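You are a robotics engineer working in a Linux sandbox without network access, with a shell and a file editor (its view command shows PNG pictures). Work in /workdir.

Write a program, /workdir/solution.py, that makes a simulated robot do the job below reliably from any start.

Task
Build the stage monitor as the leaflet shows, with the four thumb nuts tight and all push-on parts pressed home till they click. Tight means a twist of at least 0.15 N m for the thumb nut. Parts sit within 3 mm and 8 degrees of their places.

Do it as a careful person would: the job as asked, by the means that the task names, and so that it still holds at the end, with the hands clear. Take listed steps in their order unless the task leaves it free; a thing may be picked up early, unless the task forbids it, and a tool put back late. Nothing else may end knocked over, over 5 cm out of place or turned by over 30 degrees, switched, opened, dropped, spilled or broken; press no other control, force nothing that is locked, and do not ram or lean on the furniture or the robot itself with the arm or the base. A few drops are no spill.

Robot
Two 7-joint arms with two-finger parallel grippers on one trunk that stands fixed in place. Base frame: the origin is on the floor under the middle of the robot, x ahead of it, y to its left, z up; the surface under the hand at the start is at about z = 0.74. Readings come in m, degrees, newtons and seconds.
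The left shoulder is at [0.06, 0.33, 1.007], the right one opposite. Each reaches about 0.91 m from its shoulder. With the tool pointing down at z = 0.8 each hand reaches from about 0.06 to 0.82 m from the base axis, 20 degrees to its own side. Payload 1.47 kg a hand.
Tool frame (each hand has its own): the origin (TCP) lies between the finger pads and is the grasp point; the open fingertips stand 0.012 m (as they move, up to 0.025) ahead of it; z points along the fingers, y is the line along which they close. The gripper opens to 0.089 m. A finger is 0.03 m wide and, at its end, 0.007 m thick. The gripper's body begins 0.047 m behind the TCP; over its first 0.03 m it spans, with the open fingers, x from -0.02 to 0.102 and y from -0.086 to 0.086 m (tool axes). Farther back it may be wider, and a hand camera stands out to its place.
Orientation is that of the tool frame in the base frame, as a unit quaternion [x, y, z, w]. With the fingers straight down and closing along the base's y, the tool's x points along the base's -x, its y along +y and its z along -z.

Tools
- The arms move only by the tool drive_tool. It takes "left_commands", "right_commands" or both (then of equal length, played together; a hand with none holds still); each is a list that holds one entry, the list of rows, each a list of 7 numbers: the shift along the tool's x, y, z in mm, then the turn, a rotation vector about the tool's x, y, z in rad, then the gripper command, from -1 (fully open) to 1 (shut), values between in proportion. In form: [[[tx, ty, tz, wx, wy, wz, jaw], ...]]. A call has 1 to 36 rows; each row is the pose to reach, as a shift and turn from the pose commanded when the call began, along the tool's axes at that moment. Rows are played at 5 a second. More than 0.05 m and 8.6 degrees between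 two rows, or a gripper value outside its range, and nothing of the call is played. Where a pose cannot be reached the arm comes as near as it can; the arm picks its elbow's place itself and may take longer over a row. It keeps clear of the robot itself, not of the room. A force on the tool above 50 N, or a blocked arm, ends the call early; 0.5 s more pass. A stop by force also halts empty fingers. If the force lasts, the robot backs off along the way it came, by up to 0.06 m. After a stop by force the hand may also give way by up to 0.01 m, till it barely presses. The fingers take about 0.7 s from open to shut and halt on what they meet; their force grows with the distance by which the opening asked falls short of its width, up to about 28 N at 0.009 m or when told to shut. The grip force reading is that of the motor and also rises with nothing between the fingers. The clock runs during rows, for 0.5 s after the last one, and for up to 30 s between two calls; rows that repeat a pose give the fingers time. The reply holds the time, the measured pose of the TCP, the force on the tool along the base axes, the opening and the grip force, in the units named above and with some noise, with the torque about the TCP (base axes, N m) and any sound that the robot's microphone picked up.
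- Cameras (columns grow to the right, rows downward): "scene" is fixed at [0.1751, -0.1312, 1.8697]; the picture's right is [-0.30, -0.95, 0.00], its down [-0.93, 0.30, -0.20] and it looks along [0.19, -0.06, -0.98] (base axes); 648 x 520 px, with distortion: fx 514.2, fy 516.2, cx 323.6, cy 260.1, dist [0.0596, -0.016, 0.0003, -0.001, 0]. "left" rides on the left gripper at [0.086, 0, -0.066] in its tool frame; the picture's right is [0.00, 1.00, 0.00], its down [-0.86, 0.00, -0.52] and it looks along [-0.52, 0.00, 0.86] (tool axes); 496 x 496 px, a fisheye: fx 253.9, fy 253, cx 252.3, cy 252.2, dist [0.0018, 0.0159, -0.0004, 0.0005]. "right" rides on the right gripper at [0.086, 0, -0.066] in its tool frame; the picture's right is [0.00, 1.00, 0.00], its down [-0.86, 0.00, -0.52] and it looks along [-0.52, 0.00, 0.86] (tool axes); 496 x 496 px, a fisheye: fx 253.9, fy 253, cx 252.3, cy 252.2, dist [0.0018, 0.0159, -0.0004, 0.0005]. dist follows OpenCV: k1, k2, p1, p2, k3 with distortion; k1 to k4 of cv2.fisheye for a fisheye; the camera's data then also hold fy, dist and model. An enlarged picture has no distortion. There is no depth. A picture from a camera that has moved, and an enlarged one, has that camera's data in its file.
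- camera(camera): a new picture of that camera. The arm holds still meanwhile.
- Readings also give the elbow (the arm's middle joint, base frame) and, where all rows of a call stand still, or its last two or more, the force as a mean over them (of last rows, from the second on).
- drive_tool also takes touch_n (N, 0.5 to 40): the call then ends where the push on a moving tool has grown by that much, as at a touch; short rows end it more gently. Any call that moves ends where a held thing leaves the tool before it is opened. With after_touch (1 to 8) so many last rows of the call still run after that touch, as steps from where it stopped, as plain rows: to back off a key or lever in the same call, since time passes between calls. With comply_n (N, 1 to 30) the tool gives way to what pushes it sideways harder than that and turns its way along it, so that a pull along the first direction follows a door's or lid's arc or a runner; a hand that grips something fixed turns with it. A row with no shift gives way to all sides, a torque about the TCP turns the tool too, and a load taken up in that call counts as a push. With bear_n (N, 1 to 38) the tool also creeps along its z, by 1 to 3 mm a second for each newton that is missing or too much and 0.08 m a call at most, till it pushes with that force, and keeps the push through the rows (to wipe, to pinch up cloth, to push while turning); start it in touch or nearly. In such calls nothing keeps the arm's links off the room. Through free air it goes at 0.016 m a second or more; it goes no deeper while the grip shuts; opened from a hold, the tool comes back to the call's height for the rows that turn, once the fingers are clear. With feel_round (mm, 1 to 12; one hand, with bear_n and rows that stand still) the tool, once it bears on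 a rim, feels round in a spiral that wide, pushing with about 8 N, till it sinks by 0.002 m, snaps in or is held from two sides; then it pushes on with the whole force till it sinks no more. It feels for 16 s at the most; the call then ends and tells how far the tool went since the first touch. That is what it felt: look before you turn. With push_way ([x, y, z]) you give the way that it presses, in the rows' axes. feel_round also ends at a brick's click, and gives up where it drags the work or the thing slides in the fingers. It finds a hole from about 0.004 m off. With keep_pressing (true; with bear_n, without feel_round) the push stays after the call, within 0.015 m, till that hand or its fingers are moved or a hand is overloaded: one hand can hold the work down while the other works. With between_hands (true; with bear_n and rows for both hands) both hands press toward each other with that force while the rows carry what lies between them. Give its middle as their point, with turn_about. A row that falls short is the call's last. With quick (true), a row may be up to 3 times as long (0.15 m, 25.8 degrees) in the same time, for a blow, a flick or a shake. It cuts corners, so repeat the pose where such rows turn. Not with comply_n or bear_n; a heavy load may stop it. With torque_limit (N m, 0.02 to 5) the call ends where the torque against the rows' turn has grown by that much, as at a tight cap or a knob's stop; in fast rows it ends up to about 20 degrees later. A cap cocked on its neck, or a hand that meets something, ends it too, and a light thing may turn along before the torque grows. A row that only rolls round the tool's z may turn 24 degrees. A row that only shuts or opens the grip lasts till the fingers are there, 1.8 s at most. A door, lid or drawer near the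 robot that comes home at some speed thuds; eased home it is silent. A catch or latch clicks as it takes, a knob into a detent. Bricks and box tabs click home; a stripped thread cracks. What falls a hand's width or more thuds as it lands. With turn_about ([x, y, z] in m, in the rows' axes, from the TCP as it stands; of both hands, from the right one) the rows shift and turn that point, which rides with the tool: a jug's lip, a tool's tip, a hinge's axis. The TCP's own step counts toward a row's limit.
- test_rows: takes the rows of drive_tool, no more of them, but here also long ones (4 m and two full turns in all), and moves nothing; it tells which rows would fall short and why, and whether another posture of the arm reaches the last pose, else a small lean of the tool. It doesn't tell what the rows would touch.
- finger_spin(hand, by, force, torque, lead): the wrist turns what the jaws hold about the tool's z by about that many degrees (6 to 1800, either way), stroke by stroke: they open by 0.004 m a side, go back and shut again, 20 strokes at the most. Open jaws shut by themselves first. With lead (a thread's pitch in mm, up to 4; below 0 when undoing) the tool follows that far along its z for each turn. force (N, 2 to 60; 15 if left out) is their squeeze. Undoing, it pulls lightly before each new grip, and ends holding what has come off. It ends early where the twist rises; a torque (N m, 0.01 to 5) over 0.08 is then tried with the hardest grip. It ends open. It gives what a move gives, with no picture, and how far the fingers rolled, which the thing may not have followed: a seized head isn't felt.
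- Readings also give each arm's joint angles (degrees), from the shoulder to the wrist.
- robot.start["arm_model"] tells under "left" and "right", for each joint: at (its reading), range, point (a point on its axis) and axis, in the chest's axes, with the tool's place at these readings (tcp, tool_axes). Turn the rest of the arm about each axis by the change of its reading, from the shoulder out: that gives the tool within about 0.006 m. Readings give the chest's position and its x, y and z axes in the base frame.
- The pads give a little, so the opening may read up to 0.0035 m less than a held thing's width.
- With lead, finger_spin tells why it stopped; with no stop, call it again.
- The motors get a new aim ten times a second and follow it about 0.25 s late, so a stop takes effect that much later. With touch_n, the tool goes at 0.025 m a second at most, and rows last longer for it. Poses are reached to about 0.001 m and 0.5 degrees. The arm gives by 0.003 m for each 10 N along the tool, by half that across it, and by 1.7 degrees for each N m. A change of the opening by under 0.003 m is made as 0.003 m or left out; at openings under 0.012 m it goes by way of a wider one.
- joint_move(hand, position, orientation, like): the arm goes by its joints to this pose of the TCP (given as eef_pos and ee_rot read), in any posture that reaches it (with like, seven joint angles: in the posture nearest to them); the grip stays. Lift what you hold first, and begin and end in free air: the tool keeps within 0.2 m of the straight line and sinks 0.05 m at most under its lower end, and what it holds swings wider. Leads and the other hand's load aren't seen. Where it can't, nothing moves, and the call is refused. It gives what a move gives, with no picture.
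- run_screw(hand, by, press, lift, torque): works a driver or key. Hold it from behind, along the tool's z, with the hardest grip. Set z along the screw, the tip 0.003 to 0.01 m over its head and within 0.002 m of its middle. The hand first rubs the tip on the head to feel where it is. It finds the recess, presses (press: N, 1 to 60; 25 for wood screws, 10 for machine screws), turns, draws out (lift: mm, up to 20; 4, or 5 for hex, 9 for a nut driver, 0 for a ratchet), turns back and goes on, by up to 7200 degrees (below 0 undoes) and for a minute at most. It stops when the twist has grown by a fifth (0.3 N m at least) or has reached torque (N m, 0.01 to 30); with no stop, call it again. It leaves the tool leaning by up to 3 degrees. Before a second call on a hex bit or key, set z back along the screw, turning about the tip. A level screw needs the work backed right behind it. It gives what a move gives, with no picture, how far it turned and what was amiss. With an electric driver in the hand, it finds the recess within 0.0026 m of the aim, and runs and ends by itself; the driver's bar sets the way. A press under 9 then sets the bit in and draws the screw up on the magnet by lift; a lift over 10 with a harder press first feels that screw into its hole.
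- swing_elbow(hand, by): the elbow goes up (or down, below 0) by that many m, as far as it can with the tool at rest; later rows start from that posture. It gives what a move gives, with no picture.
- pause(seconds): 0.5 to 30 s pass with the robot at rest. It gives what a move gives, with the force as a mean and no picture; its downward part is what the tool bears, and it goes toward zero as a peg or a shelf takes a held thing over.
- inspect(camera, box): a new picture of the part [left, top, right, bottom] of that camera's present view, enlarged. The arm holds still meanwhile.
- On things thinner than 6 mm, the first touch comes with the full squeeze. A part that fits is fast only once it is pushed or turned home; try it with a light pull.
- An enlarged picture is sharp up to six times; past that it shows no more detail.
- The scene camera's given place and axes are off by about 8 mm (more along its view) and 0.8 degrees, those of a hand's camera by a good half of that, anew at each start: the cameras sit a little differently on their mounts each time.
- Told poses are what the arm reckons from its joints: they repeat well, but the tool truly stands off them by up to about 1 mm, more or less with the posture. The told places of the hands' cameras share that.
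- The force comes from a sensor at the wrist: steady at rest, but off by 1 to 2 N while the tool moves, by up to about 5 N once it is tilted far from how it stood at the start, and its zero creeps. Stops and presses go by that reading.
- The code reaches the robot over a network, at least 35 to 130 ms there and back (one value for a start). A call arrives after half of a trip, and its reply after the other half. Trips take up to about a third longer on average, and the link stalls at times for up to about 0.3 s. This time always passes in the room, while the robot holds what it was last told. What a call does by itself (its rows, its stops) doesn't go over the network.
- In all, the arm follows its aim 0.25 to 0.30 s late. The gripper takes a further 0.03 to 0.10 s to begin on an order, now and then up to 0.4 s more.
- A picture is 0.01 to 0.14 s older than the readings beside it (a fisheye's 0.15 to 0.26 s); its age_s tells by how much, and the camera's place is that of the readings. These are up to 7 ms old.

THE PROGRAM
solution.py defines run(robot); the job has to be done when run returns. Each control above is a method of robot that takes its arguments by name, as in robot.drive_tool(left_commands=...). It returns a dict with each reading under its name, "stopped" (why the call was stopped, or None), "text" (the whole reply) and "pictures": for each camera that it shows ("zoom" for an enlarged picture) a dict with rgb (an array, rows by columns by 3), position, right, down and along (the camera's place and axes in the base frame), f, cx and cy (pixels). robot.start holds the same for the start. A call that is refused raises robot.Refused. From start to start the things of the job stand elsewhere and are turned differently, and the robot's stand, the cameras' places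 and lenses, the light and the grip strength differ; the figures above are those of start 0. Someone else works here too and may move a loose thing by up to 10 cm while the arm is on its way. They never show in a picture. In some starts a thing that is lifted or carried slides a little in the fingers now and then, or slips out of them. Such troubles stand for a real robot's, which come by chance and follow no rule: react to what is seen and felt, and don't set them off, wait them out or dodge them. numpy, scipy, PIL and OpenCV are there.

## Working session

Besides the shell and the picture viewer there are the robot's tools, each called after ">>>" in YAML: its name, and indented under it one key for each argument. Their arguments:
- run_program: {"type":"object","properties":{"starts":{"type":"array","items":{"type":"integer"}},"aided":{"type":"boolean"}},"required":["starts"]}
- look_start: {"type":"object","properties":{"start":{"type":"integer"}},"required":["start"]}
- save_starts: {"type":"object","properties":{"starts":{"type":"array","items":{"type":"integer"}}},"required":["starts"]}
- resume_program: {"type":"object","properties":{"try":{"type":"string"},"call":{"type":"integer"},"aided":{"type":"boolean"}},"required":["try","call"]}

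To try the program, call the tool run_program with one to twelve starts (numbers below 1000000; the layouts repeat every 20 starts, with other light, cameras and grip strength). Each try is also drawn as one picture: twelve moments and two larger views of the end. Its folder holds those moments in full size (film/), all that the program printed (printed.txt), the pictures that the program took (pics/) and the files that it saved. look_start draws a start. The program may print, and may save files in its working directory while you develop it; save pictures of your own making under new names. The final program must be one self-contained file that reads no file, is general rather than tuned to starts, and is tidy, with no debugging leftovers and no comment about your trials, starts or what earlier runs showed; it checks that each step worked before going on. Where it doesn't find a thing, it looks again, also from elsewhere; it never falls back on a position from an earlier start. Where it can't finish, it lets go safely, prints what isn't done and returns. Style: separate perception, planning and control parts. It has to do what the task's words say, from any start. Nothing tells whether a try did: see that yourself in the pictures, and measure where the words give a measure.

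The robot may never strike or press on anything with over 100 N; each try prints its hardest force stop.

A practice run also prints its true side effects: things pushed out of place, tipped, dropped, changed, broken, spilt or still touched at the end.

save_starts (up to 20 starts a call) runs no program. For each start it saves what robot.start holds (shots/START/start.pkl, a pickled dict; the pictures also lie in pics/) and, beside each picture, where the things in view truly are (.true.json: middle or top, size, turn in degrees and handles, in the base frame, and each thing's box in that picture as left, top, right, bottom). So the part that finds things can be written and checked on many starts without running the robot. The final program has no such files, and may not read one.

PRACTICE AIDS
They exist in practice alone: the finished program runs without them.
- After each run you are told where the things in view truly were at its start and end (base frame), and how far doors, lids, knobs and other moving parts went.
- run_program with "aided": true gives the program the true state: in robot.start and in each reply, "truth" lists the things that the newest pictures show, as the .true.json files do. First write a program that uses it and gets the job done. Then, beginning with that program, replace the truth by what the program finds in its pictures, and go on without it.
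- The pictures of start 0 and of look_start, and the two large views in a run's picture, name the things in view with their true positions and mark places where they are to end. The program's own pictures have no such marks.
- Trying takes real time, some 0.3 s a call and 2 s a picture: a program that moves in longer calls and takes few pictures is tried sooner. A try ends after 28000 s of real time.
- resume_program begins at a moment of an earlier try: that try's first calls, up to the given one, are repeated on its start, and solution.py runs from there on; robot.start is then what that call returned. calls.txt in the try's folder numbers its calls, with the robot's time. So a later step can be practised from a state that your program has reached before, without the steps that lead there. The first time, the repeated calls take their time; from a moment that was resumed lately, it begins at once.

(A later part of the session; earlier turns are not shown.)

>>> run_program:
  starts: [0,1,2,3,4,5,6,7,8,9,10,11]
  aided: true

```text
start 0: the program ran to its end; ended at 82 s after 115 calls; force stops 0; side effects: none; picture: runs/011_start0/film.png
truly, at the start (base frame, m): woofer gasket middle [0.36, 0.139, 0.755], turned -88.0 degrees; yellow-cone woofer middle [0.542, 0.184, 0.782], turned 74.0 degrees; dome tweeter middle [0.537, -0.445, 0.763], turned -90.0 degrees; port tube middle [0.561, -0.535, 0.764], turned -94.0 degrees; port tube middle [0.546, -0.609, 0.764], turned 167.0 degrees; thumb nut middle [0.416, -0.473, 0.751], turned -49.0 degrees; thumb nut middle [0.297, -0.553, 0.751], turned -41.0 degrees; thumb nut middle [0.372, -0.562, 0.751], turned 29.0 degrees; thumb nut middle [0.495, -0.547, 0.751], turned -12.0 degrees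; tweeter horn middle [0.39, -0.67, 0.752], turned -9.0 degrees; guard bar middle [0.435, 0.063, 0.751], turned 113.0 degrees; guard bar middle [0.485, 0.002, 0.771], turned -88.0 degrees; rubber bumper middle [0.31, -0.43, 0.753], turned -90.0 degrees; rubber bumper middle [0.31, -0.486, 0.753], turned -90.0 degrees; rubber bumper middle [0.425, -0.563, 0.753], turned 146.0 degrees; rubber bumper middle [0.28, -0.621, 0.753], turned -123.0 degrees
truly, at the end (base frame, m): woofer gasket middle [0.36, 0.139, 0.755], turned -88.0 degrees; yellow-cone woofer middle [0.542, 0.184, 0.782], turned 74.0 degrees; dome tweeter middle [0.537, -0.445, 0.763], turned -90.0 degrees; port tube middle [0.561, -0.535, 0.764], turned -94.0 degrees; port tube middle [0.546, -0.609, 0.764], turned 167.0 degrees; thumb nut middle [0.416, -0.473, 0.751], turned -49.0 degrees; thumb nut middle [0.297, -0.553, 0.751], turned -41.0 degrees; thumb nut middle [0.372, -0.562, 0.751], turned 29.0 degrees; thumb nut middle [0.495, -0.547, 0.751], turned -12.0 degrees; tweeter horn middle [0.39, -0.67, 0.752], turned -9.0 degrees; guard bar middle [0.435, 0.063, 0.751], turned 113.0 degrees; guard bar middle [0.485, 0.002, 0.771], turned -88.0 degrees; rubber bumper middle [0.31, -0.43, 0.753], turned -90.0 degrees; rubber bumper middle [0.31, -0.486, 0.753], turned -90.0 degrees; rubber bumper middle [0.425, -0.563, 0.753], turned 146.0 degrees; rubber bumper middle [0.28, -0.621, 0.753], turned -123.0 degrees

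start 1: the program ran to its end; ended at 94 s after 115 calls; force stops 0; side effects: none; picture: runs/011_start1/film.png
truly, at the start (base frame, m): woofer gasket middle [0.472, 0.137, 0.755], turned -90.0 degrees; yellow-cone woofer middle [0.643, 0.121, 0.782], turned 86.0 degrees; dome tweeter middle [0.637, -0.445, 0.763], turned -90.0 degrees; port tube middle [0.644, -0.549, 0.764], turned -155.0 degrees; port tube middle [0.637, -0.6, 0.774], turned -90.0 degrees; thumb nut middle [0.48, -0.43, 0.751], turned -90.0 degrees; thumb nut middle [0.421, -0.532, 0.751], turned -10.0 degrees; thumb nut middle [0.471, -0.587, 0.751], turned -19.0 degrees; thumb nut middle [0.586, -0.618, 0.751], turned 67.0 degrees; tweeter horn middle [0.56, -0.457, 0.757], turned 31.0 degrees; guard bar middle [0.593, 0.039, 0.771], turned -90.0 degrees; guard bar middle [0.593, -0.003, 0.771], turned -90.0 degrees; rubber bumper middle [0.383, -0.444, 0.753], turned -2.0 degrees; rubber bumper middle [0.438, -0.463, 0.753], turned -178.0 degrees; rubber bumper middle [0.382, -0.554, 0.753], turned -39.0 degrees; rubber bumper middle [0.457, -0.529, 0.753], turned 1.0 degrees
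truly, at the end (base frame, m): woofer gasket middle [0.472, 0.137, 0.755], turned -90.0 degrees; yellow-cone woofer middle [0.643, 0.121, 0.782], turned 86.0 degrees; dome tweeter middle [0.637, -0.445, 0.763], turned -90.0 degrees; port tube middle [0.644, -0.549, 0.764], turned -155.0 degrees; port tube middle [0.637, -0.6, 0.774], turned -90.0 degrees; thumb nut middle [0.48, -0.43, 0.751], turned -90.0 degrees; thumb nut middle [0.421, -0.532, 0.751], turned -10.0 degrees; thumb nut middle [0.471, -0.587, 0.751], turned -19.0 degrees; thumb nut middle [0.586, -0.618, 0.751], turned 67.0 degrees; tweeter horn middle [0.56, -0.457, 0.757], turned 31.0 degrees; guard bar middle [0.593, 0.039, 0.771], turned -90.0 degrees; guard bar middle [0.593, -0.003, 0.771], turned -90.0 degrees; rubber bumper middle [0.383, -0.444, 0.753], turned -2.0 degrees; rubber bumper middle [0.438, -0.463, 0.753], turned -178.0 degrees; rubber bumper middle [0.382, -0.554, 0.753], turned -39.0 degrees; rubber bumper middle [0.457, -0.529, 0.753], turned 1.0 degrees

start 2: the program ran to its end; ended at 85 s after 115 calls; force stops 0; side effects: none; picture: runs/011_start2/film.png
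truly, at the start (base frame, m): woofer gasket middle [0.344, 0.143, 0.755], turned -89.0 degrees; yellow-cone woofer middle [0.496, 0.145, 0.782], turned -89.0 degrees; dome tweeter middle [0.537, -0.445, 0.763], turned -90.0 degrees; port tube middle [0.482, -0.487, 0.763], turned -33.0 degrees; port tube middle [0.537, -0.6, 0.774], turned -90.0 degrees; thumb nut middle [0.38, -0.43, 0.751], turned -90.0 degrees; thumb nut middle [0.312, -0.532, 0.751], turned 14.0 degrees; thumb nut middle [0.416, -0.625, 0.751], turned 155.0 degrees; thumb nut middle [0.44, -0.519, 0.751], turned -137.0 degrees; tweeter horn middle [0.455, -0.445, 0.757], turned -90.0 degrees; guard bar middle [0.507, 0.237, 0.752], turned 91.0 degrees; guard bar middle [0.466, 0.004, 0.771], turned -89.0 degrees; rubber bumper middle [0.322, -0.443, 0.753], turned -134.0 degrees; rubber bumper middle [0.31, -0.486, 0.753], turned -90.0 degrees; rubber bumper middle [0.449, -0.566, 0.753], turned 157.0 degrees; rubber bumper middle [0.487, -0.612, 0.753], turned -119.0 degrees
truly, at the end (base frame, m): woofer gasket middle [0.344, 0.143, 0.755], turned -89.0 degrees; yellow-cone woofer middle [0.496, 0.145, 0.782], turned -89.0 degrees; dome tweeter middle [0.537, -0.445, 0.763], turned -90.0 degrees; port tube middle [0.482, -0.487, 0.763], turned -33.0 degrees; port tube middle [0.537, -0.6, 0.774], turned -90.0 degrees; thumb nut middle [0.38, -0.43, 0.751], turned -90.0 degrees; thumb nut middle [0.312, -0.532, 0.751], turned 14.0 degrees; thumb nut middle [0.416, -0.625, 0.751], turned 155.0 degrees; thumb nut middle [0.44, -0.519, 0.751], turned -137.0 degrees; tweeter horn middle [0.455, -0.445, 0.757], turned -90.0 degrees; guard bar middle [0.507, 0.237, 0.752], turned 91.0 degrees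; guard bar middle [0.466, 0.004, 0.771], turned -89.0 degrees; rubber bumper middle [0.322, -0.443, 0.753], turned -134.0 degrees; rubber bumper middle [0.31, -0.486, 0.753], turned -90.0 degrees; rubber bumper middle [0.449, -0.566, 0.753], turned 157.0 degrees; rubber bumper middle [0.487, -0.612, 0.753], turned -119.0 degrees

start 3: the program ran to its end; ended at 82 s after 115 calls; force stops 0; side effects: none; picture: runs/011_start3/film.png
truly, at the start (base frame, m): woofer gasket middle [0.41, 0.152, 0.755], turned -94.0 degrees; yellow-cone woofer middle [0.561, 0.142, 0.782], turned -94.0 degrees; dome tweeter middle [0.587, -0.445, 0.763], turned -90.0 degrees; port tube middle [0.603, -0.529, 0.764], turned 153.0 degrees; port tube middle [0.587, -0.6, 0.774], turned -90.0 degrees; thumb nut middle [0.43, -0.43, 0.751], turned -90.0 degrees; thumb nut middle [0.43, -0.486, 0.751], turned -90.0 degrees; thumb nut middle [0.457, -0.551, 0.751], turned 100.0 degrees; thumb nut middle [0.43, -0.598, 0.751], turned -90.0 degrees; tweeter horn middle [0.482, -0.456, 0.757], turned -91.0 degrees; guard bar middle [0.524, 0.046, 0.771], turned -94.0 degrees; guard bar middle [0.522, 0.004, 0.771], turned -94.0 degrees; rubber bumper middle [0.456, -0.667, 0.748], turned -13.0 degrees; rubber bumper middle [0.375, -0.472, 0.753], turned -40.0 degrees; rubber bumper middle [0.402, -0.547, 0.753], turned 4.0 degrees; rubber bumper middle [0.357, -0.566, 0.753], turned 10.0 degrees
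truly, at the end (base frame, m): woofer gasket middle [0.41, 0.152, 0.755], turned -94.0 degrees; yellow-cone woofer middle [0.561, 0.142, 0.782], turned -94.0 degrees; dome tweeter middle [0.587, -0.445, 0.763], turned -90.0 degrees; port tube middle [0.603, -0.529, 0.764], turned 153.0 degrees; port tube middle [0.587, -0.6, 0.774], turned -90.0 degrees; thumb nut middle [0.43, -0.43, 0.751], turned -90.0 degrees; thumb nut middle [0.43, -0.486, 0.751], turned -90.0 degrees; thumb nut middle [0.457, -0.551, 0.751], turned 100.0 degrees; thumb nut middle [0.43, -0.598, 0.751], turned -90.0 degrees; tweeter horn middle [0.482, -0.456, 0.757], turned -91.0 degrees; guard bar middle [0.524, 0.046, 0.771], turned -94.0 degrees; guard bar middle [0.522, 0.004, 0.771], turned -94.0 degrees; rubber bumper middle [0.456, -0.667, 0.748], turned -13.0 degrees; rubber bumper middle [0.375, -0.472, 0.753], turned -40.0 degrees; rubber bumper middle [0.402, -0.547, 0.753], turned 4.0 degrees; rubber bumper middle [0.357, -0.566, 0.753], turned 10.0 degrees

start 4: the program ran to its end; ended at 83 s after 115 calls; force stops 0; side effects: none; picture: runs/011_start4/film.png
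truly, at the start (base frame, m): woofer gasket middle [0.357, 0.09, 0.755], turned -90.0 degrees; yellow-cone woofer middle [0.525, 0.106, 0.782], turned 92.0 degrees; dome tweeter middle [0.537, -0.495, 0.763], turned -90.0 degrees; port tube middle [0.562, -0.565, 0.764], turned -81.0 degrees; port tube middle [0.537, -0.65, 0.774], turned -90.0 degrees; thumb nut middle [0.38, -0.48, 0.751], turned -90.0 degrees; thumb nut middle [0.596, -0.644, 0.746], turned 164.0 degrees; thumb nut middle [0.426, -0.557, 0.751], turned 90.0 degrees; thumb nut middle [0.393, -0.675, 0.751], turned -121.0 degrees; tweeter horn middle [0.455, -0.495, 0.757], turned -90.0 degrees; guard bar middle [0.478, -0.008, 0.771], turned -90.0 degrees; guard bar middle [0.478, -0.05, 0.771], turned -90.0 degrees; rubber bumper middle [0.341, -0.488, 0.753], turned 50.0 degrees; rubber bumper middle [0.31, -0.536, 0.753], turned -90.0 degrees; rubber bumper middle [0.28, -0.58, 0.753], turned 106.0 degrees; rubber bumper middle [0.328, -0.668, 0.753], turned -77.0 degrees
truly, at the end (base frame, m): woofer gasket middle [0.357, 0.09, 0.755], turned -90.0 degrees; yellow-cone woofer middle [0.525, 0.106, 0.782], turned 92.0 degrees; dome tweeter middle [0.537, -0.495, 0.763], turned -90.0 degrees; port tube middle [0.562, -0.565, 0.764], turned -81.0 degrees; port tube middle [0.537, -0.65, 0.774], turned -90.0 degrees; thumb nut middle [0.38, -0.48, 0.751], turned -90.0 degrees; thumb nut middle [0.426, -0.557, 0.751], turned 90.0 degrees; thumb nut middle [0.393, -0.675, 0.751], turned -121.0 degrees; tweeter horn middle [0.455, -0.495, 0.757], turned -90.0 degrees; guard bar middle [0.478, -0.008, 0.771], turned -90.0 degrees; guard bar middle [0.478, -0.05, 0.771], turned -90.0 degrees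; rubber bumper middle [0.341, -0.488, 0.753], turned 50.0 degrees; rubber bumper middle [0.31, -0.536, 0.753], turned -90.0 degrees; rubber bumper middle [0.28, -0.58, 0.753], turned 106.0 degrees; rubber bumper middle [0.328, -0.668, 0.753], turned -77.0 degrees; level knob middle [0.489, -0.582, 0.753], turned -20.0 degrees

start 5: the program ran to its end; ended at 82 s after 115 calls; force stops 0; side effects: none; picture: runs/011_start5/film.png
truly, at the start (base frame, m): woofer gasket middle [0.419, 0.087, 0.755], turned -91.0 degrees; yellow-cone woofer middle [0.571, 0.083, 0.782], turned -91.0 degrees; dome tweeter middle [0.587, -0.495, 0.763], turned -90.0 degrees; port tube middle [0.582, -0.557, 0.764], turned 30.0 degrees; port tube middle [0.554, -0.659, 0.764], turned 84.0 degrees; thumb nut middle [0.43, -0.48, 0.751], turned -90.0 degrees; thumb nut middle [0.468, -0.616, 0.751], turned -163.0 degrees; thumb nut middle [0.6, -0.621, 0.751], turned -20.0 degrees; thumb nut middle [0.514, -0.615, 0.751], turned -85.0 degrees; tweeter horn middle [0.505, -0.495, 0.757], turned -90.0 degrees; guard bar middle [0.538, -0.014, 0.771], turned -91.0 degrees; guard bar middle [0.537, -0.056, 0.771], turned -91.0 degrees; rubber bumper middle [0.36, -0.48, 0.753], turned -90.0 degrees; rubber bumper middle [0.37, -0.721, 0.748], turned -48.0 degrees; rubber bumper middle [0.349, -0.597, 0.753], turned -25.0 degrees; rubber bumper middle [0.36, -0.648, 0.753], turned -90.0 degrees
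truly, at the end (base frame, m): woofer gasket middle [0.419, 0.087, 0.755], turned -91.0 degrees; yellow-cone woofer middle [0.571, 0.083, 0.782], turned -91.0 degrees; dome tweeter middle [0.587, -0.495, 0.763], turned -90.0 degrees; port tube middle [0.582, -0.557, 0.764], turned 30.0 degrees; port tube middle [0.554, -0.659, 0.764], turned 84.0 degrees; thumb nut middle [0.43, -0.48, 0.751], turned -90.0 degrees; thumb nut middle [0.468, -0.616, 0.751], turned -163.0 degrees; thumb nut middle [0.6, -0.621, 0.751], turned -20.0 degrees; thumb nut middle [0.514, -0.615, 0.751], turned -85.0 degrees; tweeter horn middle [0.505, -0.495, 0.757], turned -90.0 degrees; guard bar middle [0.538, -0.014, 0.771], turned -91.0 degrees; guard bar middle [0.537, -0.056, 0.771], turned -91.0 degrees; rubber bumper middle [0.36, -0.48, 0.753], turned -90.0 degrees; rubber bumper middle [0.37, -0.721, 0.748], turned -48.0 degrees; rubber bumper middle [0.349, -0.597, 0.753], turned -25.0 degrees; rubber bumper middle [0.36, -0.648, 0.753], turned -90.0 degrees

start 6: the program ran to its end; ended at 88 s after 115 calls; force stops 0; side effects: none; picture: runs/011_start6/film.png
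truly, at the start (base frame, m): woofer gasket middle [0.446, 0.098, 0.755], turned -92.0 degrees; yellow-cone woofer middle [0.598, 0.093, 0.782], turned -92.0 degrees; dome tweeter middle [0.637, -0.495, 0.763], turned -90.0 degrees; port tube middle [0.637, -0.575, 0.774], turned -90.0 degrees; port tube middle [0.622, -0.633, 0.764], turned -179.0 degrees; thumb nut middle [0.47, -0.486, 0.751], turned -162.0 degrees; thumb nut middle [0.45, -0.547, 0.751], turned -31.0 degrees; thumb nut middle [0.511, -0.621, 0.751], turned 154.0 degrees; thumb nut middle [0.49, -0.676, 0.751], turned -72.0 degrees; tweeter horn middle [0.538, -0.518, 0.757], turned 157.0 degrees; guard bar middle [0.528, 0.008, 0.751], turned 0.0 degrees; guard bar middle [0.563, -0.046, 0.771], turned -92.0 degrees; rubber bumper middle [0.41, -0.48, 0.753], turned -90.0 degrees; rubber bumper middle [0.491, -0.721, 0.748], turned 32.0 degrees; rubber bumper middle [0.426, -0.637, 0.753], turned -145.0 degrees; rubber bumper middle [0.38, -0.666, 0.753], turned 140.0 degrees
truly, at the end (base frame, m): woofer gasket middle [0.446, 0.098, 0.755], turned -92.0 degrees; yellow-cone woofer middle [0.598, 0.093, 0.782], turned -92.0 degrees; dome tweeter middle [0.637, -0.495, 0.763], turned -90.0 degrees; port tube middle [0.637, -0.575, 0.774], turned -90.0 degrees; port tube middle [0.622, -0.633, 0.764], turned -179.0 degrees; thumb nut middle [0.47, -0.486, 0.751], turned -162.0 degrees; thumb nut middle [0.45, -0.547, 0.751], turned -31.0 degrees; thumb nut middle [0.511, -0.621, 0.751], turned 154.0 degrees; thumb nut middle [0.49, -0.676, 0.751], turned -72.0 degrees; tweeter horn middle [0.538, -0.518, 0.757], turned 157.0 degrees; guard bar middle [0.528, 0.008, 0.751], turned 0.0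 degrees; guard bar middle [0.563, -0.046, 0.771], turned -92.0 degrees; rubber bumper middle [0.41, -0.48, 0.753], turned -90.0 degrees; rubber bumper middle [0.491, -0.721, 0.748], turned 32.0 degrees; rubber bumper middle [0.426, -0.637, 0.753], turned -145.0 degrees; rubber bumper middle [0.38, -0.666, 0.753], turned 140.0 degrees

start 7: the program ran to its end; ended at 82 s after 115 calls; force stops 0; side effects: none; picture: runs/011_start7/film.png
truly, at the start (base frame, m): woofer gasket middle [0.459, 0.063, 0.755], turned -95.0 degrees; yellow-cone woofer middle [0.61, 0.049, 0.782], turned -95.0 degrees; dome tweeter middle [0.637, -0.545, 0.763], turned -90.0 degrees; port tube middle [0.637, -0.625, 0.774], turned -90.0 degrees; port tube middle [0.663, -0.695, 0.764], turned 86.0 degrees; thumb nut middle [0.446, -0.767, 0.746], turned 42.0 degrees; thumb nut middle [0.396, -0.653, 0.751], turned -132.0 degrees; thumb nut middle [0.591, -0.602, 0.751], turned 172.0 degrees; thumb nut middle [0.596, -0.705, 0.751], turned -114.0 degrees; tweeter horn middle [0.555, -0.545, 0.757], turned -90.0 degrees; guard bar middle [0.57, -0.046, 0.771], turned -95.0 degrees; guard bar middle [0.566, -0.088, 0.771], turned -95.0 degrees; rubber bumper middle [0.41, -0.53, 0.753], turned -90.0 degrees; rubber bumper middle [0.42, -0.582, 0.753], turned -157.0 degrees; rubber bumper middle [0.463, -0.684, 0.753], turned 134.0 degrees; rubber bumper middle [0.519, -0.606, 0.753], turned -171.0 degrees
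truly, at the end (base frame, m): woofer gasket middle [0.459, 0.063, 0.755], turned -95.0 degrees; yellow-cone woofer middle [0.61, 0.049, 0.782], turned -95.0 degrees; dome tweeter middle [0.637, -0.545, 0.763], turned -90.0 degrees; port tube middle [0.637, -0.625, 0.774], turned -90.0 degrees; port tube middle [0.663, -0.695, 0.764], turned 86.0 degrees; thumb nut middle [0.446, -0.767, 0.746], turned 42.0 degrees; thumb nut middle [0.396, -0.653, 0.751], turned -132.0 degrees; thumb nut middle [0.591, -0.602, 0.751], turned 172.0 degrees; thumb nut middle [0.596, -0.705, 0.751], turned -114.0 degrees; tweeter horn middle [0.555, -0.545, 0.757], turned -90.0 degrees; guard bar middle [0.57, -0.046, 0.771], turned -95.0 degrees; guard bar middle [0.566, -0.088, 0.771], turned -95.0 degrees; rubber bumper middle [0.41, -0.53, 0.753], turned -90.0 degrees; rubber bumper middle [0.42, -0.582, 0.753], turned -157.0 degrees; rubber bumper middle [0.463, -0.684, 0.753], turned 134.0 degrees; rubber bumper middle [0.519, -0.606, 0.753], turned -171.0 degrees

start 8: the program ran to its end; ended at 87 s after 115 calls; force stops 0; side effects: none; picture: runs/011_start8/film.png
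truly, at the start (base frame, m): woofer gasket middle [0.353, 0.188, 0.755], turned -89.0 degrees; yellow-cone woofer middle [0.518, 0.217, 0.782], turned 101.0 degrees; dome tweeter middle [0.537, -0.395, 0.763], turned -90.0 degrees; port tube middle [0.537, -0.475, 0.774], turned -90.0 degrees; port tube middle [0.537, -0.55, 0.774], turned -90.0 degrees; thumb nut middle [0.462, -0.62, 0.746], turned -89.0 degrees; thumb nut middle [0.598, -0.536, 0.746], turned 53.0 degrees; thumb nut middle [0.312, -0.57, 0.751], turned -172.0 degrees; thumb nut middle [0.41, -0.54, 0.751], turned 129.0 degrees; tweeter horn middle [0.455, -0.395, 0.757], turned -90.0 degrees; guard bar middle [0.477, 0.093, 0.771], turned -89.0 degrees; guard bar middle [0.478, 0.051, 0.771], turned -89.0 degrees; rubber bumper middle [0.34, -0.386, 0.753], turned -148.0 degrees; rubber bumper middle [0.387, -0.4, 0.753], turned 146.0 degrees; rubber bumper middle [0.484, -0.575, 0.753], turned 93.0 degrees; rubber bumper middle [0.486, -0.46, 0.753], turned 48.0 degrees
truly, at the end (base frame, m): woofer gasket middle [0.353, 0.188, 0.755], turned -89.0 degrees; yellow-cone woofer middle [0.518, 0.217, 0.782], turned 101.0 degrees; dome tweeter middle [0.537, -0.395, 0.763], turned -90.0 degrees; port tube middle [0.537, -0.475, 0.774], turned -90.0 degrees; port tube middle [0.537, -0.55, 0.774], turned -90.0 degrees; thumb nut middle [0.462, -0.62, 0.746], turned -89.0 degrees; thumb nut middle [0.312, -0.57, 0.751], turned -172.0 degrees; thumb nut middle [0.41, -0.54, 0.751], turned 129.0 degrees; tweeter horn middle [0.455, -0.395, 0.757], turned -90.0 degrees; guard bar middle [0.477, 0.093, 0.771], turned -89.0 degrees; guard bar middle [0.478, 0.051, 0.771], turned -89.0 degrees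; rubber bumper middle [0.34, -0.386, 0.753], turned -148.0 degrees; rubber bumper middle [0.387, -0.4, 0.753], turned 146.0 degrees; rubber bumper middle [0.484, -0.575, 0.753], turned 93.0 degrees; rubber bumper middle [0.486, -0.46, 0.753], turned 48.0 degrees; level knob middle [0.368, -0.455, 0.753], turned -164.0 degrees

start 9: the program ran to its end; ended at 90 s after 115 calls; force stops 0; side effects: none; picture: runs/011_start9/film.png
truly, at the start (base frame, m): woofer gasket middle [0.474, 0.153, 0.755], turned -94.0 degrees; yellow-cone woofer middle [0.626, 0.144, 0.782], turned -94.0 degrees; dome tweeter middle [0.637, -0.445, 0.763], turned -90.0 degrees; port tube middle [0.637, -0.525, 0.774], turned -90.0 degrees; port tube middle [0.609, -0.604, 0.764], turned 148.0 degrees; thumb nut middle [0.496, -0.671, 0.746], turned 59.0 degrees; thumb nut middle [0.38, -0.544, 0.751], turned 144.0 degrees; thumb nut middle [0.517, -0.539, 0.751], turned -145.0 degrees; thumb nut middle [0.476, -0.513, 0.751], turned -7.0 degrees; tweeter horn middle [0.555, -0.445, 0.757], turned -90.0 degrees; guard bar middle [0.589, 0.048, 0.771], turned -94.0 degrees; guard bar middle [0.586, 0.006, 0.771], turned -94.0 degrees; rubber bumper middle [0.41, -0.485, 0.753], turned -143.0 degrees; rubber bumper middle [0.405, -0.669, 0.748], turned -90.0 degrees; rubber bumper middle [0.423, -0.543, 0.753], turned -157.0 degrees; rubber bumper middle [0.41, -0.598, 0.753], turned -90.0 degrees
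truly, at the end (base frame, m): woofer gasket middle [0.474, 0.153, 0.755], turned -94.0 degrees; yellow-cone woofer middle [0.626, 0.144, 0.782], turned -94.0 degrees; dome tweeter middle [0.637, -0.445, 0.763], turned -90.0 degrees; port tube middle [0.637, -0.525, 0.774], turned -90.0 degrees; port tube middle [0.609, -0.604, 0.764], turned 148.0 degrees; thumb nut middle [0.496, -0.671, 0.746], turned 59.0 degrees; thumb nut middle [0.38, -0.544, 0.751], turned 144.0 degrees; thumb nut middle [0.517, -0.539, 0.751], turned -145.0 degrees; thumb nut middle [0.476, -0.513, 0.751], turned -7.0 degrees; tweeter horn middle [0.555, -0.445, 0.757], turned -90.0 degrees; guard bar middle [0.589, 0.048, 0.771], turned -94.0 degrees; guard bar middle [0.586, 0.006, 0.771], turned -94.0 degrees; rubber bumper middle [0.41, -0.485, 0.753], turned -143.0 degrees; rubber bumper middle [0.405, -0.669, 0.748], turned -90.0 degrees; rubber bumper middle [0.423, -0.543, 0.753], turned -157.0 degrees; rubber bumper middle [0.41, -0.598, 0.753], turned -90.0 degrees

start 10: the program ran to its end; ended at 94 s after 115 calls; force stops 0; side effects: none; picture: runs/011_start10/film.png
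truly, at the start (base frame, m): woofer gasket middle [0.424, 0.152, 0.755], turned -91.0 degrees; yellow-cone woofer middle [0.576, 0.151, 0.782], turned -91.0 degrees; dome tweeter middle [0.587, -0.445, 0.763], turned -90.0 degrees; port tube middle [0.587, -0.525, 0.774], turned -90.0 degrees; port tube middle [0.587, -0.6, 0.774], turned -90.0 degrees; thumb nut middle [0.408, -0.444, 0.751], turned 68.0 degrees; thumb nut middle [0.541, -0.57, 0.751], turned -172.0 degrees; thumb nut middle [0.43, -0.542, 0.751], turned -90.0 degrees; thumb nut middle [0.43, -0.598, 0.751], turned -90.0 degrees; tweeter horn middle [0.495, -0.471, 0.757], turned 0.0 degrees; guard bar middle [0.544, 0.053, 0.771], turned -91.0 degrees; guard bar middle [0.544, 0.011, 0.771], turned -91.0 degrees; rubber bumper middle [0.36, -0.43, 0.753], turned -90.0 degrees; rubber bumper middle [0.542, -0.671, 0.748], turned 135.0 degrees; rubber bumper middle [0.369, -0.526, 0.753], turned 8.0 degrees; rubber bumper middle [0.388, -0.596, 0.753], turned -3.0 degrees
truly, at the end (base frame, m): woofer gasket middle [0.424, 0.152, 0.755], turned -91.0 degrees; yellow-cone woofer middle [0.576, 0.151, 0.782], turned -91.0 degrees; dome tweeter middle [0.587, -0.445, 0.763], turned -90.0 degrees; port tube middle [0.587, -0.525, 0.774], turned -90.0 degrees; port tube middle [0.587, -0.6, 0.774], turned -90.0 degrees; thumb nut middle [0.408, -0.444, 0.751], turned 68.0 degrees; thumb nut middle [0.541, -0.57, 0.751], turned -172.0 degrees; thumb nut middle [0.43, -0.542, 0.751], turned -90.0 degrees; thumb nut middle [0.43, -0.598, 0.751], turned -90.0 degrees; tweeter horn middle [0.495, -0.471, 0.757], turned 0.0 degrees; guard bar middle [0.544, 0.053, 0.771], turned -91.0 degrees; guard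 bar middle [0.544, 0.011, 0.771], turned -91.0 degrees; rubber bumper middle [0.36, -0.43, 0.753], turned -90.0 degrees; rubber bumper middle [0.542, -0.671, 0.748], turned 135.0 degrees; rubber bumper middle [0.369, -0.526, 0.753], turned 8.0 degrees; rubber bumper middle [0.388, -0.596, 0.753], turned -3.0 degrees

start 11: the program ran to its end; ended at 86 s after 115 calls; force stops 0; side effects: none; picture: runs/011_start11/film.png
truly, at the start (base frame, m): woofer gasket middle [0.349, 0.21, 0.755], turned -96.0 degrees; yellow-cone woofer middle [0.5, 0.195, 0.782], turned -96.0 degrees; dome tweeter middle [0.537, -0.395, 0.763], turned -90.0 degrees; port tube middle [0.545, -0.489, 0.764], turned 5.0 degrees; port tube middle [0.537, -0.55, 0.774], turned -90.0 degrees; thumb nut middle [0.285, -0.431, 0.751], turned -80.0 degrees; thumb nut middle [0.386, -0.505, 0.751], turned -118.0 degrees; thumb nut middle [0.333, -0.532, 0.751], turned -57.0 degrees; thumb nut middle [0.488, -0.498, 0.751], turned 123.0 degrees; tweeter horn middle [0.386, -0.406, 0.757], turned 21.0 degrees; guard bar middle [0.46, 0.101, 0.771], turned -96.0 degrees; guard bar middle [0.456, 0.059, 0.771], turned -96.0 degrees; rubber bumper middle [0.305, -0.39, 0.753], turned 90.0 degrees; rubber bumper middle [0.337, -0.616, 0.748], turned -87.0 degrees; rubber bumper middle [0.331, -0.474, 0.753], turned 73.0 degrees; rubber bumper middle [0.433, -0.504, 0.753], turned -21.0 degrees
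truly, at the end (base frame, m): woofer gasket middle [0.349, 0.21, 0.755], turned -96.0 degrees; yellow-cone woofer middle [0.5, 0.195, 0.782], turned -96.0 degrees; dome tweeter middle [0.537, -0.395, 0.763], turned -90.0 degrees; port tube middle [0.545, -0.489, 0.764], turned 5.0 degrees; port tube middle [0.537, -0.55, 0.774], turned -90.0 degrees; thumb nut middle [0.285, -0.431, 0.751], turned -80.0 degrees; thumb nut middle [0.386, -0.505, 0.751], turned -118.0 degrees; thumb nut middle [0.333, -0.532, 0.751], turned -57.0 degrees; thumb nut middle [0.488, -0.498, 0.751], turned 123.0 degrees; tweeter horn middle [0.386, -0.406, 0.757], turned 21.0 degrees; guard bar middle [0.46, 0.101, 0.771], turned -96.0 degrees; guard bar middle [0.456, 0.059, 0.771], turned -96.0 degrees; rubber bumper middle [0.305, -0.39, 0.753], turned 90.0 degrees; rubber bumper middle [0.337, -0.616, 0.748], turned -87.0 degrees; rubber bumper middle [0.331, -0.474, 0.753], turned 73.0 degrees; rubber bumper middle [0.433, -0.504, 0.753], turned -21.0 degrees
```

```bash
cd /workdir; ls runs; grep -H "^#" runs/01*/log.txt | cut -c6-120; stat -c '%n %w' runs/01*/log.txt | cut -c1-50
```

```text
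002_start5
003_start5
004_start12
005_start12
006_start12
007_start12
008_start12
009_start12
011_start0
011_start1
011_start10
011_start11
011_start2
011_start3
011_start4
011_start5
011_start6
011_start7
011_start8
011_start9
011_start0/log.txt:# cab 0.103941063418286 0 [ 0.441 -0.205]
011_start0/log.txt:# wall 120 sim 82 calls 115
011_start1/log.txt:# cab 0.09697988217126673 0 [ 0.534 -0.202]
011_start1/log.txt:# wall 125 sim 93 calls 115
011_start10/log.txt:# cab 0.10133285267283079 0 [ 0.486 -0.208]
011_start10/log.txt:# wall 137 sim 93 calls 115
011_start11/log.txt:# cab 0.1029185178366922 0 [ 0.438 -0.16 ]
011_start11/log.txt:# wall 126 sim 85 calls 115
011_start2/log.txt:# cab 0.09687087893363236 0 [ 0.435 -0.214]
011_start2/log.txt:# wall 128 sim 85 calls 115
011_start3/log.txt:# cab 0.09457285315852271 0 [ 0.486 -0.208]
011_start3/log.txt:# wall 126 sim 81 calls 115
011_start4/log.txt:# cab 0.10419518999350647 0 [ 0.438 -0.253]
011_start4/log.txt:# wall 123 sim 82 calls 115
011_start5/log.txt:# cab 0.10808028239235565 0 [ 0.483 -0.256]
011_start5/log.txt:# wall 120 sim 81 calls 115
011_start6/log.txt:# cab 0.10626237220982453 0 [ 0.54  -0.253]
011_start6/log.txt:# wall 125 sim 87 calls 115
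011_start7/log.txt:# cab 0.09855775261755856 0 [ 0.537 -0.304]
011_start7/log.txt:# wall 123 sim 82 calls 115
011_start8/log.txt:# cab 0.09964205634604983 0 [ 0.435 -0.154]
011_start8/log.txt:# wall 126 sim 87 calls 115
011_start9/log.txt:# cab 0.10196299671256887 0 [ 0.537 -0.208]
011_start9/log.txt:# wall 127 sim 90 calls 115
runs/011_start0/log.txt 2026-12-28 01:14:54.496940
runs/011_start1/log.txt 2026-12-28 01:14:50.304940
runs/011_start10/log.txt 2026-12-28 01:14:20.96893
runs/011_start11/log.txt 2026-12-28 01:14:34.05693
runs/011_start2/log.txt 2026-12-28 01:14:35.912939
runs/011_start3/log.txt 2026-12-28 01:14:53.974395
runs/011_start4/log.txt 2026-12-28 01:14:20.888939
runs/011_start5/log.txt 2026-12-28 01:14:53.992940
runs/011_start6/log.txt 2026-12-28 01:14:34.760939
runs/011_start7/log.txt 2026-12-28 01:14:21.092939
runs/011_start8/log.txt 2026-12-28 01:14:20.112939
runs/011_start9/log.txt 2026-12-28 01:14:34.832939
```

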